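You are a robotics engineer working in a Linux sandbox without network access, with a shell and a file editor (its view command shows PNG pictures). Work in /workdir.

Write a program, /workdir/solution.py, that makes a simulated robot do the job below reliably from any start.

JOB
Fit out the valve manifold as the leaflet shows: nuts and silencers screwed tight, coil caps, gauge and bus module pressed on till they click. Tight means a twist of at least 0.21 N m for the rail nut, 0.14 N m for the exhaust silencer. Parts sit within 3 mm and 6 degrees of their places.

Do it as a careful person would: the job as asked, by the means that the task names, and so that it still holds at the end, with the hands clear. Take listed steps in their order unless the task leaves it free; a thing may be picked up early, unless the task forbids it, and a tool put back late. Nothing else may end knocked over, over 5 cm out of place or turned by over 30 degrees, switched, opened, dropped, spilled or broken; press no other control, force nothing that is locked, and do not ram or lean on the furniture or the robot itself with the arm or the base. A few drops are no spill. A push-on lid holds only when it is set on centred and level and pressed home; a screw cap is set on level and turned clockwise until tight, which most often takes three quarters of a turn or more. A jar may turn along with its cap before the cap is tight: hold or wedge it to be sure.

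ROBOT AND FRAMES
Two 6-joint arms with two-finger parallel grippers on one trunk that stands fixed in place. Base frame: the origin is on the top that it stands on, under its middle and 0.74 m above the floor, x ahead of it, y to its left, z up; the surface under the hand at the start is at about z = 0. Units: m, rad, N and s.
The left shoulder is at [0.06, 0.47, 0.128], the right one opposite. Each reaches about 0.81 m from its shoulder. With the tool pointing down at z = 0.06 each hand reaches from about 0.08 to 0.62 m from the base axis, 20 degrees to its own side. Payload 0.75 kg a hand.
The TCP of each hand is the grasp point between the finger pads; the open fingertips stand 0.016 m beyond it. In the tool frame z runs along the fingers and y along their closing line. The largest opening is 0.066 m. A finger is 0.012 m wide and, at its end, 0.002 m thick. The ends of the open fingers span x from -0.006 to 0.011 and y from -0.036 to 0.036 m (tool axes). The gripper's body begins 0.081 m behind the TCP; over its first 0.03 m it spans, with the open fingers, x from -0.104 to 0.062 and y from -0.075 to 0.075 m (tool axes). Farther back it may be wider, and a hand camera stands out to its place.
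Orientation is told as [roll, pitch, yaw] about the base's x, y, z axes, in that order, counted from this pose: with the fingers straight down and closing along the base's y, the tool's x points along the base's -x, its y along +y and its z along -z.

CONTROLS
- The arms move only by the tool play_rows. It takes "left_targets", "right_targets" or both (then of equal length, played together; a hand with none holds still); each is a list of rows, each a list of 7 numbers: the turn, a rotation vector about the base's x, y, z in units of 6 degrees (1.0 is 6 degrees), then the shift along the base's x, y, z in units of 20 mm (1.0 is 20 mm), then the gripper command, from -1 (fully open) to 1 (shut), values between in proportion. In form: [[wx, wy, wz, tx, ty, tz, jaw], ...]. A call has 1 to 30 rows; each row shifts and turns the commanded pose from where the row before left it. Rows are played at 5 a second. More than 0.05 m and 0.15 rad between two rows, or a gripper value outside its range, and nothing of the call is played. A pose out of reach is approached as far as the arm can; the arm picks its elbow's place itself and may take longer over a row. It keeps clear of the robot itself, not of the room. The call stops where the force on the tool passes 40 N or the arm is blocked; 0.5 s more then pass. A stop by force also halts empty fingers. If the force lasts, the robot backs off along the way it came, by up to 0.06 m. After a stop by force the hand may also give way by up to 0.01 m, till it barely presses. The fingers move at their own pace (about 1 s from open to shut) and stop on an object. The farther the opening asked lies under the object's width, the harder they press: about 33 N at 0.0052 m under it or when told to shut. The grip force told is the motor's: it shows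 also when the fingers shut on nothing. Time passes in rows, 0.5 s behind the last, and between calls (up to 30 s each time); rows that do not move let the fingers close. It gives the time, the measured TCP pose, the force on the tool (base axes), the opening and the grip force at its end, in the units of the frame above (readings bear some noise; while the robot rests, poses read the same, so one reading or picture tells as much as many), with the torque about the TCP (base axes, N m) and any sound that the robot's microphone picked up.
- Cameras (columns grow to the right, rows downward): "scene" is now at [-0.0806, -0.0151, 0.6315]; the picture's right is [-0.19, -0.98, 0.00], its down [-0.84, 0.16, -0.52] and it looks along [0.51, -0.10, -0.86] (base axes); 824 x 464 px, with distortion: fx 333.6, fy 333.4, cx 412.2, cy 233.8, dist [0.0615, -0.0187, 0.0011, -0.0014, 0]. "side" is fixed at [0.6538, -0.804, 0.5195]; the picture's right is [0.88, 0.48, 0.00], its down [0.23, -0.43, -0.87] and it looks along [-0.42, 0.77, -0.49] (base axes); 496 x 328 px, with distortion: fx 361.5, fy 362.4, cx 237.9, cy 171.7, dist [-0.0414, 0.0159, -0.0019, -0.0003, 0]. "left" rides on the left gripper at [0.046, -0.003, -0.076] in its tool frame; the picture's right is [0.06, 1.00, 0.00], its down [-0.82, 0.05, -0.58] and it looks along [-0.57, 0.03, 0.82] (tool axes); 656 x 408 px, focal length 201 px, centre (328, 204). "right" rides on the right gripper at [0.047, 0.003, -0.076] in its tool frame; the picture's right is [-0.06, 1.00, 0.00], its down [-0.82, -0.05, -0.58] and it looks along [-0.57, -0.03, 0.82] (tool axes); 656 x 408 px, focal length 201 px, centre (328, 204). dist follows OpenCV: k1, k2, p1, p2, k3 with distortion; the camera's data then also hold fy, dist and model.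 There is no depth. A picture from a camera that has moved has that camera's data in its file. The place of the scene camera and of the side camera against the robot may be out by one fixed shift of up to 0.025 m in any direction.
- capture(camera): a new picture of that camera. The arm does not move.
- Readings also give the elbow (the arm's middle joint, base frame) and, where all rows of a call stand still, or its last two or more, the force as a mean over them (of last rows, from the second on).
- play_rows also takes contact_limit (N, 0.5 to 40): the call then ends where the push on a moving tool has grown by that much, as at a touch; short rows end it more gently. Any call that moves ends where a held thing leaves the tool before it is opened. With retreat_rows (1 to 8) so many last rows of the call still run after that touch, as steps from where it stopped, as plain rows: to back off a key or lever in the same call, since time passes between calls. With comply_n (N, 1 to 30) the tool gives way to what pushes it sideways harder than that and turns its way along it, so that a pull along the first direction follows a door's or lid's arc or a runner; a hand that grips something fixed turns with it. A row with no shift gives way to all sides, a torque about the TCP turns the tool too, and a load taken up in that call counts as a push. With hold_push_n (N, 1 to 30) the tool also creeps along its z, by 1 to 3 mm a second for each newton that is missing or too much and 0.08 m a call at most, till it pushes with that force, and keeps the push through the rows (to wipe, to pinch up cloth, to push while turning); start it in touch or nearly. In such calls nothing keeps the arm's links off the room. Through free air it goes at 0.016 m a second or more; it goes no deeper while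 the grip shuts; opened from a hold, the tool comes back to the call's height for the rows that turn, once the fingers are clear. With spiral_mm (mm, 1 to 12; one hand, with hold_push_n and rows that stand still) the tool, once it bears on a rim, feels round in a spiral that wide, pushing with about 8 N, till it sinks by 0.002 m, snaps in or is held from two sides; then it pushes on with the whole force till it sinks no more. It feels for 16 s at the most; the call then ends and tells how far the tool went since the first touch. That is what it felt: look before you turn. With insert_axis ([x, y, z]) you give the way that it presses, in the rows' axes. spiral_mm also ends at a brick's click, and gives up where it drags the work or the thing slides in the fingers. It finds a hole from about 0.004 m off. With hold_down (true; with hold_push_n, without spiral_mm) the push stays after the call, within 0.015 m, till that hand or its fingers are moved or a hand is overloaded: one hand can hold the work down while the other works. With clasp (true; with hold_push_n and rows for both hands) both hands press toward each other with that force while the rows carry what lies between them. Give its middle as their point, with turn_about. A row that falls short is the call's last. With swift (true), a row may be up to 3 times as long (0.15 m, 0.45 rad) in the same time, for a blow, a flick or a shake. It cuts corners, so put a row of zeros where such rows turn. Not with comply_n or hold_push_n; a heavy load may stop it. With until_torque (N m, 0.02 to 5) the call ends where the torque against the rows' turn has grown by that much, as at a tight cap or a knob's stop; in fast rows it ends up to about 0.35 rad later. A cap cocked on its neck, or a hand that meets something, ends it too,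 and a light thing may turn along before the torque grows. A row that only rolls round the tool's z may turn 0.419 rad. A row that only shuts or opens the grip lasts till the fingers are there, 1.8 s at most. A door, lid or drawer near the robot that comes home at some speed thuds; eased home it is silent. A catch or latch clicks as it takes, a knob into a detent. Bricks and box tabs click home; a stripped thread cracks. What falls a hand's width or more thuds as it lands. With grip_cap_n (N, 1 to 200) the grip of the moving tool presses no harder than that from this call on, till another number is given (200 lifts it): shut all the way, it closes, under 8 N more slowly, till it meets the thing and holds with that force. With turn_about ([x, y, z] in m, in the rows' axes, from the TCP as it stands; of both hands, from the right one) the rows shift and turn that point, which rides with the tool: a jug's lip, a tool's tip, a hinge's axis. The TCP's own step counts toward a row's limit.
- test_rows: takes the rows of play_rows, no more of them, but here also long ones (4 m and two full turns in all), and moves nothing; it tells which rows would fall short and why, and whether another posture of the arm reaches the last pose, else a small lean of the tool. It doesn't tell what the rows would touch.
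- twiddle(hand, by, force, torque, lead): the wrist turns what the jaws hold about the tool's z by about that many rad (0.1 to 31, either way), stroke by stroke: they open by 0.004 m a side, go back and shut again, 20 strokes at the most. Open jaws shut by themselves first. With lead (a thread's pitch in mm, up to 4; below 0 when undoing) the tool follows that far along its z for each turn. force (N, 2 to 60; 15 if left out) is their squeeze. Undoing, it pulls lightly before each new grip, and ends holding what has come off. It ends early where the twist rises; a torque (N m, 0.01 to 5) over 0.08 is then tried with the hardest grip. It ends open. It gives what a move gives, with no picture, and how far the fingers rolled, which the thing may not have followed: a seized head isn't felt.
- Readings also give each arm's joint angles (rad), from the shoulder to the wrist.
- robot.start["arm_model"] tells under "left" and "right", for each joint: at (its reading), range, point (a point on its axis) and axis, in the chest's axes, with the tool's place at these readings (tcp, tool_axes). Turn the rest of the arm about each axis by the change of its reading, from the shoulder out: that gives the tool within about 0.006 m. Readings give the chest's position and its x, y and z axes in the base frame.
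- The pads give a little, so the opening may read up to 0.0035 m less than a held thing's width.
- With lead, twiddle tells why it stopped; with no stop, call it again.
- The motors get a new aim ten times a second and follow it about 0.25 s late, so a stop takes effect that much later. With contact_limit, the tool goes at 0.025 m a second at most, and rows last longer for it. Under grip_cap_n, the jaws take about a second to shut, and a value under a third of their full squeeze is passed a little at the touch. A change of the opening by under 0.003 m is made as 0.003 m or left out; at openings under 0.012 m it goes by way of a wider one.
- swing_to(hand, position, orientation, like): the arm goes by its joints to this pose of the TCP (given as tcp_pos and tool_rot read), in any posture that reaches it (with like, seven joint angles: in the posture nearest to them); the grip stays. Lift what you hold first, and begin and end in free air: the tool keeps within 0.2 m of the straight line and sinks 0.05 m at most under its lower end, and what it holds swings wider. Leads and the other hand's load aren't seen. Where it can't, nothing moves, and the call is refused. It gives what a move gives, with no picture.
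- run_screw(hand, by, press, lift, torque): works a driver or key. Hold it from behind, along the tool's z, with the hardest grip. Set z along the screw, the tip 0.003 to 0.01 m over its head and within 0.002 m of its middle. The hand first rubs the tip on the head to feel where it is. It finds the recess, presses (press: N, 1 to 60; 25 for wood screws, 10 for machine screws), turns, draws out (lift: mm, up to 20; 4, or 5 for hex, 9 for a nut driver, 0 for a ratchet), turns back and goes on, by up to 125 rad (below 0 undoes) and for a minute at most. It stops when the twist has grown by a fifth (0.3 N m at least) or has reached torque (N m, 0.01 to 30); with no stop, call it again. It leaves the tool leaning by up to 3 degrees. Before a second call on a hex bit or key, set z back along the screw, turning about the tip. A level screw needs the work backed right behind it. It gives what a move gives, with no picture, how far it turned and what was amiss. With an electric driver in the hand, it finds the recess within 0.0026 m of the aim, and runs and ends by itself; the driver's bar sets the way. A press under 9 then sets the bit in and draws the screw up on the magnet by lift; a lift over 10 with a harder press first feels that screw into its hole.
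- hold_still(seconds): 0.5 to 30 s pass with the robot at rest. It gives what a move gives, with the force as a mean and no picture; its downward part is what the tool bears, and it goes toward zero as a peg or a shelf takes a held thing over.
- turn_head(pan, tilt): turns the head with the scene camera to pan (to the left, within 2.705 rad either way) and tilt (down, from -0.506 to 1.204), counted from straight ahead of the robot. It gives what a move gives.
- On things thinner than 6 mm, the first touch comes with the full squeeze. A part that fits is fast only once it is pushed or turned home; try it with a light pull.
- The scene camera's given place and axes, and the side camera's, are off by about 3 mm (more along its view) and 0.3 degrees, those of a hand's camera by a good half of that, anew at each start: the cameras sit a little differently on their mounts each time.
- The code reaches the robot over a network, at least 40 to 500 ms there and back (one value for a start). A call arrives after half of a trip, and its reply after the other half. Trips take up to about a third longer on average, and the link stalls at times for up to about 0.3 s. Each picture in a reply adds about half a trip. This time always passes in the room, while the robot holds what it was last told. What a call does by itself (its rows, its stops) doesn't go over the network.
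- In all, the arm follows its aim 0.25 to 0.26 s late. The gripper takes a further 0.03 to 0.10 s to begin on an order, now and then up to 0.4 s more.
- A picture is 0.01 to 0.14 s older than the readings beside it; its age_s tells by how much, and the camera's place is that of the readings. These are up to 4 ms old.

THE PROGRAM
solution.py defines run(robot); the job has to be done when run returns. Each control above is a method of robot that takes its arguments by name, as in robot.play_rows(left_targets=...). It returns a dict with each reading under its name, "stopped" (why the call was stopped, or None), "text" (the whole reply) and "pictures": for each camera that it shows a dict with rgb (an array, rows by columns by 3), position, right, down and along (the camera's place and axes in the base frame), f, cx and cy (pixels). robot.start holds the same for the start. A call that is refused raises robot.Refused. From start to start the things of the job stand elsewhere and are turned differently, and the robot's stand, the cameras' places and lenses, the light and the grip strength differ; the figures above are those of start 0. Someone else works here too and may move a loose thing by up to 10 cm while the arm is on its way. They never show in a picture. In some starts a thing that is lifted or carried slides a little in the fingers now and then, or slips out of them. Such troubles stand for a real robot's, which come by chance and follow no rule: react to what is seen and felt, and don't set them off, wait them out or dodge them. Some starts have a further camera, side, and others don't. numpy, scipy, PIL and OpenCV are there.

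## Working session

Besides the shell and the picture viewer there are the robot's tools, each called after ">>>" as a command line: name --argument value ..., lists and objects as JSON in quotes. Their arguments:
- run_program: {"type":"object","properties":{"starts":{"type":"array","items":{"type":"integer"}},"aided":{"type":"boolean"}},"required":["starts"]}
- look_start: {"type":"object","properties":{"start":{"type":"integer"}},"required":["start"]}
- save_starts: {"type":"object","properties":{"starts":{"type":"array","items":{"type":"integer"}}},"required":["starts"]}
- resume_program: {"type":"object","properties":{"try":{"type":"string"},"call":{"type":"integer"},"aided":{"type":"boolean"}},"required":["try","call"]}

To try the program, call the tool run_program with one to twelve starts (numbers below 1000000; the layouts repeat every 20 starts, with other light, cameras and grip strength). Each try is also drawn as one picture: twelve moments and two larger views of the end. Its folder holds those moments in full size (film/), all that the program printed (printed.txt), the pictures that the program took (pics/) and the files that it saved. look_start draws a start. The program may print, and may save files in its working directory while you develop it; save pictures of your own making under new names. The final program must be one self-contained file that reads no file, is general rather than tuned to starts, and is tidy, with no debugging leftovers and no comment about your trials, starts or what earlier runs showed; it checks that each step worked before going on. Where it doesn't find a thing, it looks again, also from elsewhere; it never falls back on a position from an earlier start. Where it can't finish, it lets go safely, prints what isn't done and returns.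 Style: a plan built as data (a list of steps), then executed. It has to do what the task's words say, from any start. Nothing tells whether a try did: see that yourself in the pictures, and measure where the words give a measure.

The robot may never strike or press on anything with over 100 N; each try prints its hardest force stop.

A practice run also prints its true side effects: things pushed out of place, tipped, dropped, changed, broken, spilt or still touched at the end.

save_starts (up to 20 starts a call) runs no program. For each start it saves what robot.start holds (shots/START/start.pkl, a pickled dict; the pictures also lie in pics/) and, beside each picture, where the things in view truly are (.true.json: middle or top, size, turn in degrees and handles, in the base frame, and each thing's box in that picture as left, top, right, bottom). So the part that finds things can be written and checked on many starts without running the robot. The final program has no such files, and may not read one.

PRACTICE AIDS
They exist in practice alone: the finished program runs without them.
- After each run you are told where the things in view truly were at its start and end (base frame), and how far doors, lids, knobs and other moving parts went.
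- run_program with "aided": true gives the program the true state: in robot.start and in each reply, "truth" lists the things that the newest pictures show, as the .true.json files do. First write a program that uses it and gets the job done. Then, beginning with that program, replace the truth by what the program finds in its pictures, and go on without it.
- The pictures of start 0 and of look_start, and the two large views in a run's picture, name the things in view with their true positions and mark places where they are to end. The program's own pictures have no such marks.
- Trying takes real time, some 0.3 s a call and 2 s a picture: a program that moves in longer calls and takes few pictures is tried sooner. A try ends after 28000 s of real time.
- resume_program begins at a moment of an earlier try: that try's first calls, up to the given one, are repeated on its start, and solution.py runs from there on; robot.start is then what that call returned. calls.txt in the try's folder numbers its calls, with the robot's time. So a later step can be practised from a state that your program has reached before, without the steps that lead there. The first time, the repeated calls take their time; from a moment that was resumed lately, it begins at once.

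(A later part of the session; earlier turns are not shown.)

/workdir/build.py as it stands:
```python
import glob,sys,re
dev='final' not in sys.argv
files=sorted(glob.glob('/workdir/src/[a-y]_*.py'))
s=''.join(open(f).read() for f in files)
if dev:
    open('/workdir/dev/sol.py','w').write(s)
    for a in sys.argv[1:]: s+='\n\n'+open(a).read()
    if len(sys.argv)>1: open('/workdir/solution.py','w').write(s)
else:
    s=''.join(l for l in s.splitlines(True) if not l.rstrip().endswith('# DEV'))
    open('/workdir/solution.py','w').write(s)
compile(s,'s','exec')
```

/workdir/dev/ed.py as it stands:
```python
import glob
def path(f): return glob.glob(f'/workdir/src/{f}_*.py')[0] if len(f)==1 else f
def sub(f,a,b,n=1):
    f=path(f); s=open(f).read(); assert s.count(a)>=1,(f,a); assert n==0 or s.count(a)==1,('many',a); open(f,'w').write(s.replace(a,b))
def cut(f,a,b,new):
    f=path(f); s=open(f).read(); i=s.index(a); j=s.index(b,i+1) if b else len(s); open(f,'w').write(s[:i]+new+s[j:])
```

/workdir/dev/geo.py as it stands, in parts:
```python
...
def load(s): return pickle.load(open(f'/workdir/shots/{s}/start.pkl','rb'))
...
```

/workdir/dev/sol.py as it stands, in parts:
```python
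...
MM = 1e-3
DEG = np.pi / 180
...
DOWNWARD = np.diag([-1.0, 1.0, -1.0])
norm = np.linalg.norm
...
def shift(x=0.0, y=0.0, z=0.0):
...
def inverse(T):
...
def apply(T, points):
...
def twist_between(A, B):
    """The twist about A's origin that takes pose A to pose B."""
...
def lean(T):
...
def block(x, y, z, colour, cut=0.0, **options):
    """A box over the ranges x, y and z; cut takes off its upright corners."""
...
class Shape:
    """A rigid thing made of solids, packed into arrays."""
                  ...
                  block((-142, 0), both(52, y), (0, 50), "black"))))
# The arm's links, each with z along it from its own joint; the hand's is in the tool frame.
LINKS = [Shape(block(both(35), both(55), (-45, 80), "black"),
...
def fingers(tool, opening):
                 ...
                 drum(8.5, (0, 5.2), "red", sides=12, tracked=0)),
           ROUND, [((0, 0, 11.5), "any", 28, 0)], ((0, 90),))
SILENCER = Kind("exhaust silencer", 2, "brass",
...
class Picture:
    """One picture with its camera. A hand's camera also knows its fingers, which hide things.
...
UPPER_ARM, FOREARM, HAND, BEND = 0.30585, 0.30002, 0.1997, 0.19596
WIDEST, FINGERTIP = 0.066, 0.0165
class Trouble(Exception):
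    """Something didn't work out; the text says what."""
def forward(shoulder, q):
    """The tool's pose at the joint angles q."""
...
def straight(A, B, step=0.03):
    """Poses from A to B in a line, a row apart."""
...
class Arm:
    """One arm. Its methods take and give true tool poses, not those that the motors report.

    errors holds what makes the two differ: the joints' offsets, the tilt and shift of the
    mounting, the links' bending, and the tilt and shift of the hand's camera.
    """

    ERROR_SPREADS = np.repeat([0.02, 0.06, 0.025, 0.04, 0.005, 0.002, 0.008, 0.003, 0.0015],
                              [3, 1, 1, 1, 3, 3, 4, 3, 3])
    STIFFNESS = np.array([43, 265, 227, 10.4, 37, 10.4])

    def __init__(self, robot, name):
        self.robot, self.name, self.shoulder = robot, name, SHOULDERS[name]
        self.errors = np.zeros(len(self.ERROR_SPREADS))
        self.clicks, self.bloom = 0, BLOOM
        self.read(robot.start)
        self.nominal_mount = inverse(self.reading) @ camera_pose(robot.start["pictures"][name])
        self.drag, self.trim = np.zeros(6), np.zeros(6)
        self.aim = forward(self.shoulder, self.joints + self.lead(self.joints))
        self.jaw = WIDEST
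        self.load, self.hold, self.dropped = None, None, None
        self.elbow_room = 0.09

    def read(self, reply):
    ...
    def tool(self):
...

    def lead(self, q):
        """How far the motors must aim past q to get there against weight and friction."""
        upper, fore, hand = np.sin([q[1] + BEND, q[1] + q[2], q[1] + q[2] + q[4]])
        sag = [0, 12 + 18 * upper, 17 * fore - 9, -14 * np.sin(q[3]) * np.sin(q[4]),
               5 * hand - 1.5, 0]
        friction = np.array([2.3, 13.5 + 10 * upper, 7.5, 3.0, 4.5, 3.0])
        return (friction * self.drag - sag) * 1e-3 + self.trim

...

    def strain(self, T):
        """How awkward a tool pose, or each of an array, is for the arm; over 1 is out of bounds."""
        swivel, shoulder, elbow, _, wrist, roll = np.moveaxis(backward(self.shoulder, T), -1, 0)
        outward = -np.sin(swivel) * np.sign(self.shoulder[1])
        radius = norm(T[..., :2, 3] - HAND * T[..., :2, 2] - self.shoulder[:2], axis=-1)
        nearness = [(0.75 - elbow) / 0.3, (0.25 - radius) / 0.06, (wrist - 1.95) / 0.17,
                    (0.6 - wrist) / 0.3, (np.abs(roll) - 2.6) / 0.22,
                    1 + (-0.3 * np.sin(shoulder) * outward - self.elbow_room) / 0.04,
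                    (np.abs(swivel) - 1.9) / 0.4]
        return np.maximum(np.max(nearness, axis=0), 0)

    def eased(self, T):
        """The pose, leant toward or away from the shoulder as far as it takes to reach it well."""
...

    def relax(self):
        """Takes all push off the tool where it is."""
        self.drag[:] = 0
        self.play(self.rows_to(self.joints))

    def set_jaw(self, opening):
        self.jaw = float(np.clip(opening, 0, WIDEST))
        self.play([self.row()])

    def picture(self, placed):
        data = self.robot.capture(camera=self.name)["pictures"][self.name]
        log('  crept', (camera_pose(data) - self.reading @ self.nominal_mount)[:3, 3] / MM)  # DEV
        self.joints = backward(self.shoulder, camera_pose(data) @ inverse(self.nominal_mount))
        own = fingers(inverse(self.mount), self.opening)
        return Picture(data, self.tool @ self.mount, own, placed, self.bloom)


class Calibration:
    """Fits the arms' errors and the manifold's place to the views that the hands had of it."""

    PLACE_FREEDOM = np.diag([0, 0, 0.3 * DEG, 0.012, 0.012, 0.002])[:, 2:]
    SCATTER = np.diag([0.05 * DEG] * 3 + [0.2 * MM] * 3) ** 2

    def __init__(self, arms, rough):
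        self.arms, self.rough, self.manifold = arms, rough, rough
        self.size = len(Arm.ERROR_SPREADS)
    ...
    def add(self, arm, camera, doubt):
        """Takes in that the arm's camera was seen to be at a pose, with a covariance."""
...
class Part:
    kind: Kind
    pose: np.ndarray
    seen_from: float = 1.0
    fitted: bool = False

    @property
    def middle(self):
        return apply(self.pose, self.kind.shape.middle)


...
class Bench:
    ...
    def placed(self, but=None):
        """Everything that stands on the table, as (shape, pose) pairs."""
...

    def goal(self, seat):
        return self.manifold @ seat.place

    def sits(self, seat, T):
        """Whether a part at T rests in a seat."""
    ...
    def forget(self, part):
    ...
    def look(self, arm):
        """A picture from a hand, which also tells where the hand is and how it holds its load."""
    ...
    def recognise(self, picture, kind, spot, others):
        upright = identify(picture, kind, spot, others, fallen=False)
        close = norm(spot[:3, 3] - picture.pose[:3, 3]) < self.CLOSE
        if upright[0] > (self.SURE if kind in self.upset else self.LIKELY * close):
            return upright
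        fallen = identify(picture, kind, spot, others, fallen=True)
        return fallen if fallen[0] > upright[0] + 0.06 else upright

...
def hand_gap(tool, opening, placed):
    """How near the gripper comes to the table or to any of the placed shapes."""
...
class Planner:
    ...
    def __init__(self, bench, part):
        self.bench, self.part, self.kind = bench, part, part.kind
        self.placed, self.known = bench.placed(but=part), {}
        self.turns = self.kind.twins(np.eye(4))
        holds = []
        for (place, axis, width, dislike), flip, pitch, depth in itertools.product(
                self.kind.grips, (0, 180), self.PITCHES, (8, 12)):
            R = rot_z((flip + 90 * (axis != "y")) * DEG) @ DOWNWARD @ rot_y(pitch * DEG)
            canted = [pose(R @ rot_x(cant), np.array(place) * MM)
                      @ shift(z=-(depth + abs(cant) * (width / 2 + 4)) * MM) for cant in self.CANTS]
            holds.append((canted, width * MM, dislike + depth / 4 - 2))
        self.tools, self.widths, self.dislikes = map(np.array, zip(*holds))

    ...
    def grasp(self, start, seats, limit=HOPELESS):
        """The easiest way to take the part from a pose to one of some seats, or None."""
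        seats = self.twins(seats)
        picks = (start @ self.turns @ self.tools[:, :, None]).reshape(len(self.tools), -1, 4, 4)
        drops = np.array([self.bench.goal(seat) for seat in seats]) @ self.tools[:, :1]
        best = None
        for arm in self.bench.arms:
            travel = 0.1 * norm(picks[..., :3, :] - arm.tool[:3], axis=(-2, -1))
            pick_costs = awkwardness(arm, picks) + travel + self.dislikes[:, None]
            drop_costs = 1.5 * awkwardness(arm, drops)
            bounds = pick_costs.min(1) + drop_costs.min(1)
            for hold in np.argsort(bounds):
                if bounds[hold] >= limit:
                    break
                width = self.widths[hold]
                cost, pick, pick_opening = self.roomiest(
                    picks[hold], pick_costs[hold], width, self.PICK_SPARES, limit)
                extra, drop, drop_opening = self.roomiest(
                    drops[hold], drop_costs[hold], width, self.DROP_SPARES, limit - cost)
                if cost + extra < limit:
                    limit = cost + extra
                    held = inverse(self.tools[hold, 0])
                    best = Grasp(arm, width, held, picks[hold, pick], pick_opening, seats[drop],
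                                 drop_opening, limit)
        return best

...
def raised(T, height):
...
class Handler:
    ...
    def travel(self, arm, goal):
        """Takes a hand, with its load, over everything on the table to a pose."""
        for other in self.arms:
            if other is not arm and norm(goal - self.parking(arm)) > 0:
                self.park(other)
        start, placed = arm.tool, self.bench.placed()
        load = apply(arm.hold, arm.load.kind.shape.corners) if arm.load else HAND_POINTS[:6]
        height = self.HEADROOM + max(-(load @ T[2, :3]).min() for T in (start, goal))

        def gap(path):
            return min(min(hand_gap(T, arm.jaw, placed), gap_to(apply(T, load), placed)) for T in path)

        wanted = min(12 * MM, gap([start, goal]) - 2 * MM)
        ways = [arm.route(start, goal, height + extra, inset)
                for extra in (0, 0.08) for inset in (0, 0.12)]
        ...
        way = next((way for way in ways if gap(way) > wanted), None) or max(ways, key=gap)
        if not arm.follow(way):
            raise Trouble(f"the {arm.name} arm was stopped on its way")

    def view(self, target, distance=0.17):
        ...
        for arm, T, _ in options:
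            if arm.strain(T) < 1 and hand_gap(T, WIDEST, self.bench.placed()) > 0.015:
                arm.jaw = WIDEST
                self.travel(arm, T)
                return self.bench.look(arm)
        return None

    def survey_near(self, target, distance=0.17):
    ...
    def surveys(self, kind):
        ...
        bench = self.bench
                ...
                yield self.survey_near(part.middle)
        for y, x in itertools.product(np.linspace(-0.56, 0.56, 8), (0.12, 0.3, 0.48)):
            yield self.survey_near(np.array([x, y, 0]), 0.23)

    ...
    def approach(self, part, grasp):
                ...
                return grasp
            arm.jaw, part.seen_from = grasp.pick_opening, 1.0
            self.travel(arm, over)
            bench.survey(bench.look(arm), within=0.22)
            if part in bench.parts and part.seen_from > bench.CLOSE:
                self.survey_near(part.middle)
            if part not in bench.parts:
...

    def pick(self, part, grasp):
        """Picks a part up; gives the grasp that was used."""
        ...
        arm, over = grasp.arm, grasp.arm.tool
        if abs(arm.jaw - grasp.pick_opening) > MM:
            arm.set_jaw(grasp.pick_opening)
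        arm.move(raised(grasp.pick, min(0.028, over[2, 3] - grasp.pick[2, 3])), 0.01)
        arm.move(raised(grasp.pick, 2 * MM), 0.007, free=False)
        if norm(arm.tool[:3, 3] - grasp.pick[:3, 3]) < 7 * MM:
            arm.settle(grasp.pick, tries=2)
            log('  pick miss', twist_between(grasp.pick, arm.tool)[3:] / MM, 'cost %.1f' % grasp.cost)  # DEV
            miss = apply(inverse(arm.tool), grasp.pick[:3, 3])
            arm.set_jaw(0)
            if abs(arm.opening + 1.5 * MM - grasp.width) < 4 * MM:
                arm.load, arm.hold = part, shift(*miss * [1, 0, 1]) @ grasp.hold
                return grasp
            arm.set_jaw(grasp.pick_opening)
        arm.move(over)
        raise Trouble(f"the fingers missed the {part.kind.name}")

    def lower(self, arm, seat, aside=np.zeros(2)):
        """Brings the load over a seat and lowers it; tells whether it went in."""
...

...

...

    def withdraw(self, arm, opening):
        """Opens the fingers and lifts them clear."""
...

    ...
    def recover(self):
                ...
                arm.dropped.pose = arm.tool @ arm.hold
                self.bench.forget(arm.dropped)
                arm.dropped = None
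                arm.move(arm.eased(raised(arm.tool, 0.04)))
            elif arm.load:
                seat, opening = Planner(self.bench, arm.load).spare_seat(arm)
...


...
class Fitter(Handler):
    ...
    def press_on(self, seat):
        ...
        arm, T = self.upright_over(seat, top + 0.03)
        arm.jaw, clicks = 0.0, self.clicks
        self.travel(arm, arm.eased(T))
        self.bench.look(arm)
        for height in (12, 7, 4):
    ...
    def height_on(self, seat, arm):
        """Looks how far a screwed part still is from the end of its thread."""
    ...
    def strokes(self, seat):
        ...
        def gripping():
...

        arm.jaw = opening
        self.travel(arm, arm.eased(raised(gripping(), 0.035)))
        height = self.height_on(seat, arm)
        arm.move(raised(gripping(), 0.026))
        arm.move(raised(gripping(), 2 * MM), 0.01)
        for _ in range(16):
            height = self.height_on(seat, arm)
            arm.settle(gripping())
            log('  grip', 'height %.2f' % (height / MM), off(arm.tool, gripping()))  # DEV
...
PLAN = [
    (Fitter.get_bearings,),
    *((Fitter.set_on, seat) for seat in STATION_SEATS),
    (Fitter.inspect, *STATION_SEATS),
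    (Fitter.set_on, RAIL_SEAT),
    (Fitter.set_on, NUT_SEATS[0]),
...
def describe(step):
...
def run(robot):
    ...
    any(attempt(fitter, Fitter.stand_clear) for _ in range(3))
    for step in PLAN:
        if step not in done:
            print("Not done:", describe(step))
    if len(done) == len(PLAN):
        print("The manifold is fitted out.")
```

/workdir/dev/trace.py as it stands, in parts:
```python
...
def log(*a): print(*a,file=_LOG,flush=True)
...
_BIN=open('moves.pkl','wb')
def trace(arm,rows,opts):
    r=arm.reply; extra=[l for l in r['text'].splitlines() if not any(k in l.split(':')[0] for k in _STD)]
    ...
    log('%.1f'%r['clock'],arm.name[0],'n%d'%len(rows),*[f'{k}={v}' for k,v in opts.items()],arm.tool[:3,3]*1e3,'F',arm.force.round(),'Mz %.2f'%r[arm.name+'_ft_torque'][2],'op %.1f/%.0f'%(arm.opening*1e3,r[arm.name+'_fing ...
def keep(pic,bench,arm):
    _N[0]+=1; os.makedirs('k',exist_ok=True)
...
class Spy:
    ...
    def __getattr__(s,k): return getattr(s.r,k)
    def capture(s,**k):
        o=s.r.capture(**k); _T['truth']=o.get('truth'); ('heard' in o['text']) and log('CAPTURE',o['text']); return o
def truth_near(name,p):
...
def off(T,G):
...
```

View /workdir/v/a.png

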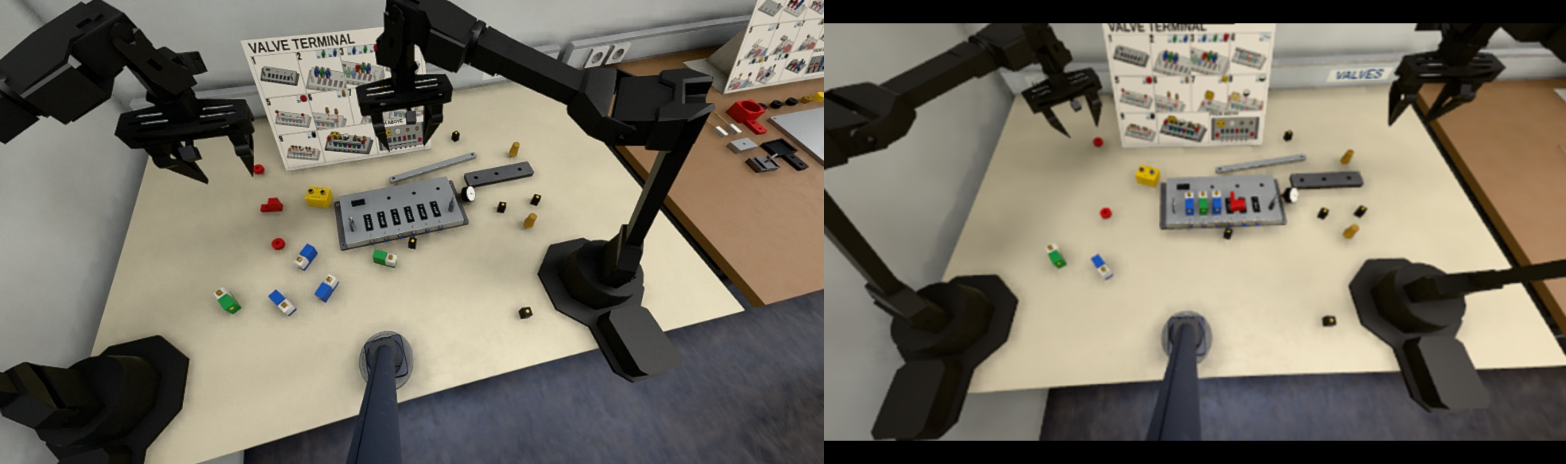

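```bash
cd /workdir/dev && cat > e1.py <<'E'
from ed import *
sub('e','''    STIFFNESS = np.array([43, 265, 227, 10.4, 37, 10.4])
''','''    STIFFNESS = np.array([43, 265, 227, 10.4, 37, 10.4])
    FRICTION = np.array([2.7, 7.5, 5.1, 3.3, 4.5, 3.8]) * 1e-3
''')
sub('e','''        self.drag, self.trim = np.zeros(6), np.zeros(6)
        self.aim = forward(self.shoulder, self.joints + self.lead(self.joints))
''','''        self.drag = np.zeros(6)
        self.aim = self.aim_for(self.joints)
''')
cut('e','    def lead(self, q):','    def strain(self, T):','''    def aim_for(self, q, push=0.0):
        """Where to aim so that the joints get to q against weight and friction, and push down.

        drag tells for each joint which way it is turning; push is in newtons.
        """
        upper, fore, hand = np.sin([q[1] + BEND, q[1] + q[2], q[1] + q[2] + q[4]])
        weight = 1e-3 * np.array([0, 27.7 * upper + 28.2 * fore + 4.7 * hand - 7,
                                  26.5 * fore + 3 * hand - 15.7,
                                  -12 * np.sin(q[3]) * np.sin(q[4]), 5.3 * hand, 0])
        lead = self.drag * (self.FRICTION + 0.36 * np.abs(weight)) - 0.64 * weight
        if push:
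            *heights, here = (forward(self.shoulder, q + step)[2, 3] for step in 1e-4 * np.eye(7, 6))
            lead += push * (here - np.array(heights)) / 1e-4 / self.STIFFNESS
        return forward(self.shoulder, q + lead)

    def row(self, twist=np.zeros(6)):
        return [*(twist / np.repeat([6 * DEG, 0.02], 3)).tolist(), float(1 - 2 * self.jaw / WIDEST)]

    def rows_to(self, aim):
        twist, self.aim = twist_between(self.aim, aim), aim
        count = int(max(norm(twist[:3]) / 0.148, norm(twist[3:]) / 0.049)) + 1
        return [self.row(twist / count)] * count

    def outcome(self, reply):
        """Takes in the reply to a move; tells whether the move ran to its end."""
        self.read(reply)
        trace(self)  # DEV
        short = "out of reach" in reply["text"]
        if short or "is now the measured one" in reply["text"]:
            self.aim = self.reading
        if self.load and ("left the tool" in reply["text"] or self.opening < 6 * MM):
            self.load, self.dropped = None, self.load
            raise Trouble(f"the {self.dropped.kind.name} slipped out of the fingers")
        return not (short or reply["stopped"])

    def play(self, rows, **options):
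        key = f"{self.name}_targets"
        return all(self.outcome(self.robot.play_rows(**{key: rows[first:first + 30]}, **options))
                   for first in range(0, len(rows), 30))

    def swing(self, aim):
        """Sets the aim outright, which also rids it of any drift; it has to be close by."""
        R = aim[:3, :3] @ DOWNWARD
        angles = np.arctan2([R[2, 1], -R[2, 0], R[1, 0]], [R[2, 2], norm(R[:2, 0]), R[0, 0]])
        try:
            reply = self.robot.swing_to(hand=self.name, position=aim[:3, 3].tolist(),
                                        orientation=angles.tolist(),
                                        like=list(self.reply[f"{self.name}_joint angles"]))
        except self.robot.Refused:
            return self.play(self.rows_to(aim) + [self.row()] * 3)
        self.aim = aim
        return self.outcome(reply)

    def follow(self, path, free=True, push=0.0):
        """Moves along a path of poses, which ends either in free air or against something."""
        aims, course = [], self.joints
        for q in map(self.joints_for, path):
            self.drag, course = np.clip(0.3 * self.drag + (q - course) / 2e-3, -1, 1), q
            aims.append(self.aim_for(q, push))
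        rows = [row for aim in aims[:len(aims) - free] for row in self.rows_to(aim)]
        return self.play(rows) and self.swing(aims[-1]) if free else self.play(rows + [self.row()])

    def move(self, T, step=0.03, **options):
        return self.follow(straight(self.tool, T, step), **options)

    def settle(self, T, within, tries=3):
        """Moves to a pose till the tool is that near to it; tells whether it got there."""
        for left in range(tries, -1, -1):
            miss = twist_between(self.tool, T)
            if max(norm(miss[3:5]), abs(miss[5]) / 2, norm(miss[:3]) * 0.04) < within:
                return True
            if not left or not self.move(T, 0.01):
                return False

''')
cut('e','    def relax(self):','class Calibration:','''    def relax(self):
        """Takes all push off the tool where it is."""
        self.drag[:] = 0
        self.swing(self.aim_for(self.joints))

    def set_jaw(self, opening):
        if abs(min(opening, WIDEST) - self.jaw) > MM:
            self.jaw = min(opening, WIDEST)
            self.play([self.row()])

    def picture(self, placed):
        data = self.robot.capture(camera=self.name)["pictures"][self.name]
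        own = fingers(inverse(self.mount), self.opening)
        return Picture(data, self.tool @ self.mount, own, placed, self.bloom)


''')
sub('c','''# The arm's links,''','''WALLS = Shape(block((-800, -690), (-400, 570), (0, 800), "white", tracked=0),
              block((-800, 800), (470, 570), (0, 800), "white", tracked=0))
# The arm's links,''')
sub('g','''    def goal(self, seat):''','''    def obstacles(self, but=None):
        return self.placed(but) + [(WALLS, self.manifold)]

    def goal(self, seat):''')
sub('g','''    fitted: bool = False
''','''    fitted: bool = False
    missed_from: tuple = ()
''')
sub('h','bench.placed(but=part), {}','bench.obstacles(but=part), {}')
sub('h','''            drop_costs = 1.5''','''            for tool in self.part.missed_from:
                pick_costs += norm((picks - tool)[..., :3, :] * [1, 1, 1, 8], axis=(-2, -1)) < 0.3
            drop_costs = 1.5''')
sub('i','start, placed = arm.tool, self.bench.placed()','start, placed = arm.tool, self.bench.obstacles()')
sub('i','''hand_gap(T, WIDEST, self.bench.placed()) > 0.015:
                arm.jaw = WIDEST
                self.travel(arm, T)
''','''hand_gap(T, WIDEST, self.bench.obstacles()) > 0.015:
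                self.travel(arm, T)
                arm.set_jaw(WIDEST)
''')
sub('i','''        for y, x in itertools.product(np.linspace(-0.56, 0.56, 8), (0.12, 0.3, 0.48)):
            yield self.survey_near(np.array([x, y, 0]), 0.23)''','''        for x, y in itertools.product(np.linspace(-0.48, 0.48, 7), (-0.18, 0, 0.18)):
            yield self.survey_near(apply(bench.manifold, [x, y, 0]), 0.23)''')
sub('i','''            arm.jaw, part.seen_from = grasp.pick_opening, 1.0
            self.travel(arm, over)
''','''            self.travel(arm, over)
            arm.set_jaw(max(grasp.pick_opening, 0.05))
            part.seen_from = 1.0
''')
cut('i','        if abs(arm.jaw - grasp.pick_opening) > MM:','    def lower(','''        arm.set_jaw(grasp.pick_opening)
        arm.settle(raised(grasp.pick, min(0.026, over[2, 3] - grasp.pick[2, 3])), 1.5 * MM)
        arm.settle(grasp.pick, 0.9 * MM)
        log('  pick miss', twist_between(grasp.pick, arm.tool)[3:] / MM, 'cost %.1f' % grasp.cost)  # DEV
        miss = apply(inverse(arm.tool), grasp.pick[:3, 3])
        if norm(miss) < 4 * MM:
            arm.set_jaw(0)
            if abs(arm.opening + 1.5 * MM - grasp.width) < 4 * MM:
                arm.load, arm.hold = part, shift(*miss * [1, 0, 1]) @ grasp.hold
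                return grasp
            arm.set_jaw(grasp.pick_opening)
        arm.move(over)
        part.missed_from += (grasp.pick,)
        raise Trouble(f"the fingers missed the {part.kind.name}")

''')
cut('i','    def lower(','    def withdraw(','''    def lower(self, arm, seat):
        """Brings the load over a seat and lowers it till it rests on something."""
        bench, shape = self.bench, seat.kind.shape
        foot = shape.corners[shape.corners[:, 2] < MM]

        def at(height):
            return raised(bench.goal(seat), height) @ inverse(arm.hold)

        def miss():
            return apply(arm.tool @ arm.hold, foot) - apply(bench.goal(seat), foot)

        self.travel(arm, arm.eased(at(seat.entry + 18 * MM)))
        for height in (12, 7):
            bench.look(arm)
            arm.move(at(seat.entry + height * MM))
        bench.look(arm)
        for height in np.geomspace(4, 1.2, 6 if seat.entry else 1):
            arm.move(at(seat.entry + height * MM))
            if norm(miss()[:, :2], axis=1).max() < 0.4 * MM + shape.radius / 400:
                break
        log('  hover', off(arm.tool @ arm.hold, bench.goal(seat)), 'slant %.0f' % (180 - lean(arm.tool) / DEG))  # DEV
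        count = 2 + int((seat.entry - seat.rest) / (3 * MM))
        for height in np.linspace(seat.entry - MM, seat.rest - 2 * MM, count):
            moved = arm.move(at(height), free=False)
            log('   down', off(arm.tool @ arm.hold, bench.goal(seat)), 'to %.1f' % (height / MM))  # DEV
            if not moved or miss()[:, 2].mean() > height + 3 * MM:
                break

    def is_in(self, arm, seat):
        """Looks whether the load has gone into a seat."""
        self.bench.look(arm)
        log('  lowered', seat.kind.name, self.bench.sits(seat, arm.tool @ arm.hold), off(arm.tool @ arm.hold, self.bench.goal(seat)), truth_near(seat.kind.name, arm.tool[:3, 3]))  # DEV
        return self.bench.sits(seat, arm.tool @ arm.hold)

    def insert(self, arm, seat):
        """Puts the load into a seat, feeling round for the way in if it catches on the rim."""
        clicks = arm.clicks
        for width in (0, 4, 6, 8):
            self.lower(arm, seat)
            if not seat.entry or arm.clicks > clicks or self.is_in(arm, seat):
                return
            if width:
                arm.play([arm.row()] * 2, hold_push_n=6, spiral_mm=width, insert_axis=[0, 0, -1])
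                if arm.clicks > clicks or self.is_in(arm, seat):
                    return
            arm.relax()
        raise Trouble(f"the {seat.kind.name} does not go into {seat.name}")

''')
sub('i','''                arm.dropped = None
''','''                arm.dropped = None
                arm.relax()
''')
sub('i','''        if not arm.follow(way):
''','''        if not arm.follow(way):
            arm.relax()
''')
sub('j','''        arm.jaw, clicks = 0.0, self.clicks
        self.travel(arm, arm.eased(T))
''','''        clicks = self.clicks
        self.travel(arm, arm.eased(T))
        arm.set_jaw(0)
''')
sub('j','''        arm.jaw = opening
        self.travel(arm, arm.eased(raised(gripping(), 0.035)))
        height = self.height_on(seat, arm)
        arm.move(raised(gripping(), 0.026))
''','''        self.travel(arm, arm.eased(raised(gripping(), 0.035)))
        arm.set_jaw(opening)
        height = self.height_on(seat, arm)
        arm.settle(raised(gripping(), 0.026), 1.5 * MM)
''')
sub('j','arm.settle(gripping())','arm.settle(gripping(), 0.6 * MM)')
sub('k','''    for step in PLAN:
        if step not in done:
            print("Not done:", describe(step))
    if len(done) == len(PLAN):
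        print("The manifold is fitted out.")''','''    undone = [step for step in PLAN if step not in done]
    undone = undone[:2]  # DEV
    print("Not done: " + "; ".join(map(describe, undone)) if undone else "The manifold is fitted out.")''')
E
python e1.py && python - <<'E'
import re
s=open('trace.py').read()
i=s.index('def trace(');j=s.index('def keep(')
s=s[:i]+'''def trace(arm):
    r=arm.reply; extra=[l for l in r['text'].splitlines() if not any(k in l.split(':')[0] for k in _STD)]
    opts=dict(_T['call']);rows=opts.pop(arm.name+'_targets',[])
    pickle.dump(dict(arm=arm.name,rows=rows,opts=opts,reply={k:v for k,v in r.items() if k not in('truth','pictures')},aim=arm.aim,drag=arm.drag.copy(),reading=arm.reading,load=arm.load and arm.load.kind.name,by=[f.name for f in traceback.extract_stack()[-7:-3]]),_BIN);_BIN.flush()
    log('%.1f'%r['clock'],arm.name[0],'n%d'%len(rows),*[f'{k}={v}' for k,v in opts.items()],arm.tool[:3,3]*1e3,'F',arm.force.round(),'Mz %.2f'%r[arm.name+'_ft_torque'][2],'op %.1f/%.0f'%(arm.opening*1e3,r[arm.name+'_finger_force']),*extra)
'''+s[j:]
s=s.replace('''    def capture(s''','''    def play_rows(s,**k): _T['call']=k; return s.r.play_rows(**k)
    def swing_to(s,**k):
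        _T['call']={}
        try: return s.r.swing_to(**k)
        except s.r.Refused as e: log('REFUSED',e); raise
    def capture(s''')
open('trace.py','w').write(s)
E
cd .. && python build.py dev/trace.py
```

```text
(no output)
```

>>> run_program --starts '[65]' --aided true

```text
start 65: the program ran to its end; ended at 918 s after 737 calls; force stops 0; side effects: none; picture: runs/019_start65/film.png
truly, at the start (base frame, m): blue valve middle [0.34, 0.506, 0.019], turned 72.0 degrees; green valve middle [0.447, 0.319, 0.019], turned -45.0 degrees; blue valve middle [0.328, 0.57, 0.019], turned -154.0 degrees; blanking plate middle [0.446, 0.212, 0.017], turned 44.0 degrees; green valve middle [0.152, 0.157, 0.019], turned -60.0 degrees; blue valve middle [0.161, 0.296, 0.019], turned 98.0 degrees; clamp rail middle [0.448, 0.021, 0.006], turned -94.0 degrees; coil cap middle [0.247, -0.182, 0.013], turned -108.0 degrees; coil cap middle [0.396, -0.204, 0.013], turned -10.0 degrees; coil cap middle [0.16, -0.215, 0.013], turned 96.0 degrees; coil cap middle [0.219, -0.258, 0.013], turned 39.0 degrees; coil cap middle [0.28, -0.223, 0.013], turned -9.0 degrees; rail nut middle [0.427, 0.384, 0.008], turned -77.0 degrees; rail nut middle [0.362, 0.435, 0.008], turned 79.0 degrees; exhaust silencer middle [0.124, 0.004, 0.024], turned 136.0 degrees; exhaust silencer middle [0.385, -0.069, 0.024], turned 145.0 degrees
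truly, at the end (base frame, m): blue valve middle [0.265, 0.117, 0.047], turned -90.0 degrees; green valve middle [0.265, 0.151, 0.047], turned -90.0 degrees; blue valve middle [0.265, 0.185, 0.047], turned -90.0 degrees; blanking plate middle [0.265, 0.083, 0.045], turned -90.0 degrees; green valve middle [0.265, 0.049, 0.047], turned -90.0 degrees; blue valve middle [0.265, 0.015, 0.047], turned -90.0 degrees; clamp rail middle [0.252, 0.101, 0.068], turned -90.0 degrees; coil cap middle [0.247, -0.182, 0.013], turned -108.0 degrees; coil cap middle [0.396, -0.204, 0.013], turned -10.0 degrees; coil cap middle [0.16, -0.215, 0.013], turned 96.0 degrees; coil cap middle [0.219, -0.258, 0.013], turned 39.0 degrees; coil cap middle [0.28, -0.223, 0.013], turned -9.0 degrees; rail nut middle [0.252, 0.222, 0.082], turned -13.0 degrees; rail nut middle [0.252, -0.022, 0.082], turned 34.0 degrees; exhaust silencer middle [0.327, 0.055, 0.043], turned 14.0 degrees; exhaust silencer middle [0.392, -0.071, 0.011], turned 10.0 degrees
set on exhaust silencer (exhaust 2): the exhaust silencer slipped out of the fingers
set on exhaust silencer (exhaust 2): the fingers missed the exhaust silencer
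set on exhaust silencer (exhaust 2): the fingers missed the exhaust silencer
set on exhaust silencer (exhaust 2): the fingers missed the exhaust silencer
set on exhaust silencer (exhaust 2): the fingers missed the exhaust silencer
set on exhaust silencer (exhaust 2): the fingers missed the exhaust silencer
set on exhaust silencer (exhaust 2): the fingers missed the exhaust silencer
set on exhaust silencer (exhaust 2): the exhaust silencer can't be gripped as planned
Not done: set on exhaust silencer (exhaust 2); tighten exhaust silencer (exhaust 2)
```

```bash
cd /workdir && grep -E "=====|pick miss|hover|lowered|confirm|TROUBLE|REFUSED|choose|spiral" runs/019_start65/log.txt | cut -c1-125 | grep -v "confirm station" | awk '{printf "%s%s", (/=====/?"\n":" |"), $0}' | sed 's/  */ /g' | cut -c1-420
```

```text
===== get bearings
===== set on blue valve (station 1) | choose left cost 0.8 station 1 [325.3 574.2 -2. ] slant 8 | pick miss [-0.7 0.2 -1.1] cost 0.7 | hover r[ 0.1 0.1 -0.1] t[0.3 0.1 8.8] slant 4 | lowered blue valve True r[ 0.7 -0.3 -0.1] t[ 0.3 0.6 -1.1] ([0.265, 0.185, 0.047], -90.0, 1, [0.028, 0.066])
===== set on green valve (station 2) | choose left cost 0.9 station 2 [445.8 323.9 -1.9] slant 0 | pick miss [-0.3 0.5 -0.3] cost 0.8 | hover r[-0.3 0.3 0.1] t[-1. -0.8 7.9] slant 0 | lowered green valve True r[-0.1 -0.7 0.2] t[ 0.7 -0.1 -0.8] ([0.265, 0.151, 0.047], -90.0, 0, [0.028, 0.066])
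===== set on blue valve (station 3) | choose left cost 1.1 station 3 [337.5 512. -2.8] slant 0 | pick miss [-0.8 0. -0.8] cost 0.8 | hover r[-0.1 0.2 -0. ] t[-0.2 -0.3 9.6] slant 0 | lowered blue valve True r[ 0.2 -0.8 0.4] t[ 0.9 0.1 -1.3] ([0.265, 0.117, 0.047], -90.0, 0, [0.028, 0.066])
===== set on blanking plate (station 4) | choose left cost 1.4 station 4 [445.5 218.2 -1.7] slant 0 | pick miss [ 0.1 0.2 -0.8] cost 1.3 | hover r[-0.1 -0.1 -0.1] t[-0.3 0.2 8.8] slant 3 | lowered blanking plate True r[ 0. 1.4 -0. ] t[-0.4 0.1 -0.7] ([0.265, 0.083, 0.045], -90.0, 0, [0.028, 0.062])
===== set on green valve (station 5) | choose left cost 0.6 station 5 [152.9 161. -1.7] slant 0 | pick miss [ 0.1 0.3 -0. ] cost 0.5 | hover r[-0.1 0.1 0.1] t[0.1 0. 8.3] slant 1 | lowered green valve True r[ 0.1 -0.4 -0. ] t[ 0.5 0.1 -0.6] ([0.265, 0.049, 0.047], -90.0, 1, [0.028, 0.066])
===== set on blue valve (station 6) | choose left cost 1.9 station 6 [159.7 299.9 -1.8] slant 0 | pick miss [-0.6 0.1 0.1] cost 1.7 | hover r[-0.1 0.1 -0.2] t[-0.1 0. 11. ] slant 0 | lowered blue valve True r[ 0.2 -1. 0.2] t[ 0.8 -0.2 -1.1] ([0.265, 0.015, 0.047], -90.0, 0, [0.028, 0.066])
===== inspect blue valve (station 1), green valve (station 2), blue valve (station 3), blanking plate (station 4), green valv
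===== set on clamp rail (the studs) | choose left cost 1.5 the studs [449.3 26.9 -1.8] slant 8 | pick miss [-0.9 -0.1 -0.6] cost 1.4 | hover r[0.1 0.4 0.1] t[-0.3 -0. 27.3] slant 7 | lowered clamp rail True r[ 0.1 -0. 0.1] t[ 1.1 -0.3 -0.4] ([0.252, 0.101, 0.068], -90.0, 1, [0.062, 0.074]) | confirm the studs True r[-0.3 -0.3 0.1] t[ 0.2 0.1 -0.9]
===== set on rail nut (stud 1) | choose left cost 0.5 stud 1 [425.6 390.8 -1.2] slant 0 | pick miss [-0.8 0.2 -0.3] cost 0.0 | hover r[-0.3 0. -0.2] t[ 0.1 -0.3 14.5] slant 0 | lowered rail nut True r[-0.1 -0.1 0. ] t[-0. -0.5 8.2] ([0.252, 0.222, 0.089], -35.0, 0, [0.081, 0.097]) | confirm stud 1 True r[ 0.2 0.9 -44.2] t[-0.3 -0. 8.4]
===== run down rail nut (stud 1)
===== set on rail nut (stud 2) | choose left cost 0.1 stud 2 [359.8 440.6 -0.5] slant 0 | pick miss [-0.2 -0.4 0. ] cost 0.1 | hover r[ 0.1 0.1 -0.1] t[-0.2 0.3 13.1] slant 1 | lowered rail nut True r[-0.2 -0.3 0.2] t[0.1 0.1 7.9] ([0.252, -0.022, 0.089], 114.0, 0, [0.081, 0.097]) | confirm stud 2 True r[ 0.4 -0.1 -74.2] t[0.2 0.1 7.2]
===== tighten rail nut (stud 2)
===== tighten rail nut (stud 1)
===== set on exhaust silencer (exhaust 1) | choose left cost 0.2 exhaust 1 [126.4 7.3 -1.8] slant 0 | pick miss [ 0.5 -0. -0.6] cost 0.1 | hover r[ 0.1 0. -0. ] t[ 0. 0.2 10.1] slant 1 | lowered exhaust silencer True r[ 1.2 0.3 -0. ] t[-0.5 0.8 3.6] ([0.327, 0.055, 0.046], 30.0, 0, [0.023, 0.07]) | confirm exhaust 1 True r[ 1.4 -0.5 -59.9] t[0.4 0.8 3.7]
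===== tighten exhaust silencer (exhaust 1)
===== set on exhaust silencer (exhaust 2) | choose right cost 0.1 exhaust 2 [387.6 -64. -1.8] slant 0 | pick miss [-0.5 -0.4 -0.8] cost 0.0 |TROUBLE the exhaust silencer slipped out of the fingers
===== set on exhaust silencer (exhaust 2) | choose right cost 0.0 exhaust 2 [423.4 -92.2 -1.9] slant 0 | pick miss [-0.1 -0.3 -0.6] cost 0.0 |TROUBLE the fingers missed the exhaust silencer
===== set on exhaust silencer (exhaust 2) | choose right cost 0.0 exhaust 2 [419.9 -91.1 -1.9] slant 0 | pick miss [-0.6 0.1 -0.6] cost 0.1 |TROUBLE the fingers missed the exhaust silencer
===== set on exhaust silencer (exhaust 2) | choose right cost 0.1 exhaust 2 [419.9 -91.3 -1.8] slant 0 | pick miss [-0. 0.4 0.8] cost 0.0 |TROUBLE the fingers missed the exhaust silencer
===== set on exhaust silencer (exhaust 2) | choose right cost 0.1 exhaust 2 [420.1 -81.3 -2. ] slant 0 | pick miss [ 0.3 -0.3 -0.5] cost 0.0 |TROUBLE the fingers missed the exhaust silencer
===== set on exhaust silencer (exhaust 2) | choose right cost 0.1 exhaust 2 [422.3 -83.7 -1.9] slant 0 | pick miss [-0.5 -0.2 -0.7] cost 0.0 |TROUBLE the fingers missed the exhaust silencer
===== set on exhaust silencer (exhaust 2) | choose right cost 0.1 exhaust 2 [415.5 -76.2 -2.1] slant 0 | pick miss [-0.8 0.1 -0.5] cost 0.0 |TROUBLE the fingers missed the exhaust silencer
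===== set on exhaust silencer (exhaust 2) | choose right cost 0.1 exhaust 2 [407.2 -68.9 -2. ] slant 0 |TROUBLE the exhaust silencer can't be gripped as planned
===== stand clear
```

```bash
cd /workdir && awk '/===== run down/,/===== set on exhaust silencer \(exhaust 2/' runs/019_start65/log.txt | grep -E "=====|grip |until_torque" | sed -E 's/.*until_torque=0.15.*(Mz [-0-9.]+) op [0-9./]+(.{0,25}).*/\1\2/; s/grip height ([-0-9.]+).*t(\[.*)/h \1/' | tr '\n' ' ' | sed 's/=====/\n/g; s/  */ /g'; echo; awk '/===== tighten rail nut \(stud 2/,/===== tighten rail nut \(stud 1/' runs/019_start65/log.txt | grep -v "pic \|hand sup" | tail -32 | cut -c1-140
```

```text
 run down rail nut (stud 1) h 8.55 Mz 0.02 h 7.50 Mz 0.09 h 6.32 Mz 0.03 h 5.74 Mz 0.06 h 4.47 Mz 0.05 h 3.57 Mz 0.00 h 2.78 Mz 0.00 h 1.68 Mz 0.05 
 set on rail nut (stud 2) 
 tighten rail nut (stud 2) h 8.92 Mz 0.04 h 7.83 Mz 0.06 h 7.04 Mz 0.01 h 5.81 Mz 0.05 h 5.08 Mz 0.02 h 4.35 Mz 0.02 h 3.38 Mz -0.02 h 2.31 Mz 0.10 h 1.21 Mz -0.18 stopped in row 13 (right h 0.92 
 tighten rail nut (stud 1) h 1.32 Mz -0.20 stopped in row 11 (left h 1.08 
 set on exhaust silencer (exhaust 1) 
 tighten exhaust silencer (exhaust 1) h 3.63 Mz -0.02 h 2.66 Mz 0.09 h 2.49 Mz 0.07 h 1.54 Mz -0.01 h 0.56 Mz 0.06 h 0.46 Mz -0.08 stopped in row 25 (left h -0.08 
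 set on exhaust silencer (exhaust 2) 
581.9 r n2 [254.6 -17.9  93.4] F [-1.  1.  5.] Mz 0.02 op 26.1/32
585.4 r n12 until_torque=0.15 [255.2 -18.4  92.4] F [-1. -1. -0.] Mz 0.10 op 26.1/33
586.2 r n0 [255.1 -18.3  92.3] F [2. 3. 0.] Mz -0.07 op 26.1/33
587.2 r n1 [255.7 -18.6  92.3] F [4. 6. 0.] Mz 0.00 op 38.1/0
590.2 r n12 [255.2 -18.2  92.4] F [3. 5. 0.] Mz 0.01 op 38.1/0
  locate rail nut 0.77 r[0. 0. 0.] t[ 0.   0.1 -1.1] ([0.252, -0.022, 0.082], 130.0, 0, [0.074, 0.09])
591.4 r n0 [255.  -18.3  92.4] F [ 6. 13. -2.] Mz -0.03 op 38.1/0
592.2 r n0 [254.1 -17.8  93. ] F [10. 21.  1.] Mz 0.01 op 38.1/0
593.1 r n0 [255.2 -17.9  93.9] F [ -7. -19.  -3.] Mz 0.05 op 38.1/0
  grip height 1.21 r[-0.1  0.1 -0.2] t[ 0.3  0.5 -1. ]
594.1 r n1 [255.1 -17.6  93.8] F [-3. -7.  3.] Mz 0.07 op 26.3/33
595.1 r n2 [255.1 -17.6  93.8] F [-2. -4.  1.] Mz 0.01 op 26.3/33
599.9 r n30 until_torque=0.15 [255.  -18.1  93.5] F [3. 8. 4.] Mz -0.18 op 26.1/33 stopped in row 13 (right hand): the torque grew by the am
600.7 r n1 [255.  -18.   93.6] F [-3. -7. -4.] Mz 0.25 op 26.1/33
601.5 r n1 [255.  -18.1  93.5] F [4. 8. 3.] Mz 0.25 op 26.1/33
602.3 r n1 [255.  -18.1  93.5] F [-0. -2.  0.] Mz 0.33 op 26.1/33
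603.1 r n1 [255.  -18.1  93.5] F [ -6. -18.  -8.] Mz 0.41 op 26.1/33
604.0 r n0 [255.  -18.1  93.5] F [ -4. -10.  -9.] Mz 0.01 op 26.1/33
606.0 r n1 [254.8 -18.1  93.4] F [2. 8. 3.] Mz -0.01 op 38.1/0
607.7 r n5 [255.4 -17.8  93.2] F [ 0.  1. -2.] Mz 0.03 op 38.1/0
  locate rail nut 0.79 r[0. 0. 0.] t[-0.2 -0.  -0.3] ([0.252, -0.022, 0.082], 38.0, 0, [0.074, 0.09])
608.8 r n0 [254.5 -17.9  92.1] F [ 6. 16.  2.] Mz -0.03 op 38.1/0
  grip height 0.92 r[-0.2  0.1 -0.2] t[-0.4  0.2  0.6]
609.8 r n1 [254.1 -18.   91.6] F [ 2.  7. -0.] Mz -0.02 op 26.1/33
611.0 r n2 [254.1 -18.1  91.6] F [ 6. 13.  8.] Mz 0.01 op 26.1/33
611.8 r n1 [254.2 -18.   91.7] F [3. 6. 3.] Mz 0.45 op 26.1/33
612.6 r n1 [254.6 -17.9  91.6] F [ 8. 17.  9.] Mz 0.39 op 26.3/33
613.4 r n0 [254.6 -17.8  91.6] F [-3. -8. -1.] Mz 0.04 op 26.3/33
614.9 r n1 [254.6 -18.4  91.8] F [ -3. -10.  -4.] Mz 0.01 op 38.2/0
616.1 r n3 [254.9 -18.3 110.8] F [ 0. -1. -9.] Mz 0.00 op 38.2/0
617.0 r n0 [255.  -18.2 136.7] F [ 1. -1. -8.] Mz 0.00 op 38.2/0
===== tighten rail nut (stud 1)
```

```bash
cd /workdir && awk '/===== set on exhaust silencer \(exhaust 2/,0' runs/019_start65/log.txt | grep -v "hand sup\|coil cap" | head -42 | cut -c1-160; cat dev/show.py
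```

```text
===== set on exhaust silencer (exhaust 2)
  choose right cost 0.1 exhaust 2 [387.6 -64.   -1.8] slant 0
792.0 l n13 [359.  446.3 249.9] F [13. -2.  6.] Mz 0.01 op 30.3/0
792.9 l n0 [358.7 446.8 249.8] F [ 1. -0. -0.] Mz -0.01 op 30.3/0
796.4 r n14 [388.  -66.6 100.5] F [2. 4. 5.] Mz 0.00 op 38.2/0
797.3 r n0 [388.3 -64.6  77.3] F [3. 4. 6.] Mz 0.01 op 38.2/0
798.3 r n1 [388.3 -64.8  74.4] F [5. 5. 6.] Mz 0.01 op 50.2/0
  pic 105 cpu 48
  check exhaust silencer 0.94 d=0.14 [389.8 -63.4  -1.8] moved [2.3 0.6 0.1] lean 0
799.7 r n1 [387.7 -65.2  72.9] F [5. 5. 6.] Mz 0.03 op 38.2/0
800.6 r n1 [388.8 -65.5  66.9] F [ 0. -1.  4.] Mz -0.06 op 38.2/0
801.4 r n0 [389.9 -64.4  61.4] F [0. 1. 6.] Mz -0.08 op 38.2/0
802.4 r n2 [389.8 -64.6  44.4] F [3. 3. 6.] Mz -0.08 op 38.2/0
803.3 r n0 [389.3 -63.8  36.4] F [4. 3. 5.] Mz -0.05 op 38.2/0
  pick miss [-0.5 -0.4 -0.8] cost 0.0
804.3 r n1 [389.3 -63.7  35.7] F [4. 5. 8.] Mz -0.01 op 20.7/33
806.6 r n16 [388.1 -65.3 145.6] F [-6. -8. -4.] Mz 0.03 op 0.0/24 stopped in row 6 (right hand): the held thing left the tool; the commanded pose is now the mea
TROUBLE the exhaust silencer slipped out of the fingers
===== set on exhaust silencer (exhaust 2)
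807.5 r n0 [387.7 -65.2 145.7] F [-5. -6. -5.] Mz -0.02 op 0.0/24
808.3 r n1 [387.9 -64.6 165.2] F [-16. -19.  -8.] Mz -0.01 op 0.0/24
809.2 r n0 [387.8 -65.1 184.9] F [-18. -23. -11.] Mz 0.01 op 0.0/24
810.2 r n1 [385.4 -65.4 162.2] F [18. 23.  5.] Mz 0.07 op 0.0/24
811.1 r n0 [381.6 -67.1 144.9] F [17. 21.  5.] Mz 0.00 op 0.0/25
814.0 r n1 [381.5 -66.9 145.2] F [2. 4. 2.] Mz 0.01 op 66.0/0
  pic 106 cpu 49
  found exhaust silencer 0.68 [418.6 -89.1  -1.9] lean 0
815.7 r n3 [427.6 -93.1 127.9] F [-2. -3.  3.] Mz -0.07 op 66.0/0
816.6 r n0 [426.5 -94.3 107.6] F [4. 3. 5.] Mz -0.01 op 66.0/0
  pic 107 cpu 49
  check exhaust silencer 0.60 d=0.17 [423.4 -92.2  -1.9] moved [ 4.7 -3.2 -0. ] lean 0
  choose right cost 0.0 exhaust 2 [423.4 -92.2  -1.9] slant 0
818.0 r n0 [423.4 -92.4  77.1] F [4. 2. 7.] Mz -0.03 op 66.0/0
819.0 r n1 [422.3 -92.3  74. ] F [5. 5. 5.] Mz -0.08 op 50.1/0
  pic 108 cpu 49
  check exhaust silencer 0.63 d=0.14 [419.9 -91.1  -1.9] moved [-3.4  1.1 -0. ] lean 0
820.5 r n1 [422.2 -92.3  73.7] F [-5. -7.  1.] Mz -0.05 op 38.0/0
821.3 r n1 [421.7 -92.2  70. ] F [3. 4. 7.] Mz 0.03 op 38.0/0
822.1 r n0 [419.7 -91.9  62.6] F [4. 3. 6.] Mz -0.04 op 38.0/0
823.2 r n2 [419.6 -91.6  45.6] F [4. 3. 6.] Mz 0.05 op 38.0/0
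824.0 r n0 [419.8 -91.5  36.5] F [3. 4. 6.] Mz -0.02 op 38.0/0
  pick miss [-0.1 -0.3 -0.6] cost 0.0
from vt import *
# show.py scale cols run:n[:x0,y0,x1,y1] ...
sc=float(sys.argv[1]);ims=[]
for a in sys.argv[3:]:
    a=a.split(':');raw=a[0].startswith('-');a[0]=a[0].lstrip('-')
    r=a[0] if '_' in a[0] else sorted(glob.glob(f'/workdir/runs/*_start{a[0]}'))[-1].split('/')[-1]
    for n in a[1].split(','):
        pic=kept(r,int(n));pl=pic.b.placed()
        if pic.d.get('load'): pic.riders=pic.riders[:2];pl.append((SH[pic.d['load']],pic.d['tool']@pic.d['hold']))
        ims.append(label(draw(pic,[] if raw else pl,sc,box=eval(a[2]) if len(a)>2 else None),pic.name))
sheet(ims,int(sys.argv[2]))
```

```bash
cd /workdir/dev && export OMP_NUM_THREADS=1 && python show.py 1.6 3 65:106,107,108:200,60,460,260
```

```text
(no output)
```

View /workdir/v/a.png

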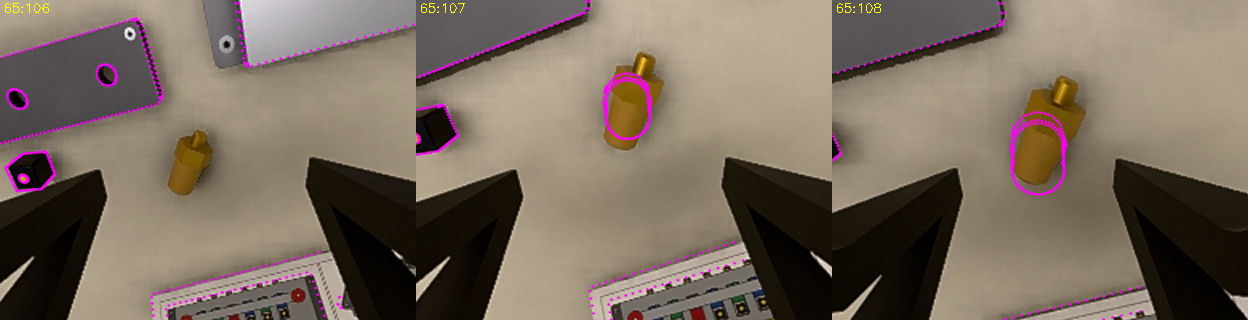

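```bash
cd /workdir/dev && cat > e2.py <<'E'
from ed import *
sub('g','''        if upright[0] > (self.SURE if kind in self.upset else self.LIKELY * close):
            return upright
''','''        if upright[0] > (0, self.SURE, 1)[int(close) + (kind in self.upset)]:
            return upright
''')
sub('i','''                self.bench.forget(arm.dropped)
''','''                self.bench.forget(arm.dropped)
                self.bench.upset.add(arm.dropped.kind)
''')
sub('i','''        part.missed_from += (grasp.pick,)
''','''        part.missed_from += (grasp.pick,)
        self.bench.upset.add(part.kind)
''')
sub('c','''ROUND, [((0, 0, 11.5), "any", 28, 0)], ((0, 90),))''','''ROUND, [((0, 0, 11.5), "any", 28, 0)], ((0, 90), (0, 180)))''')
E
python e2.py && cd .. && python build.py dev/trace.py && (sleep 400; free -m; ps aux --sort=-rss | head -5 | cut -c1-150) > /tmp/mem.txt 2>&1 &
sleep 2
```

```text
(no output)
```

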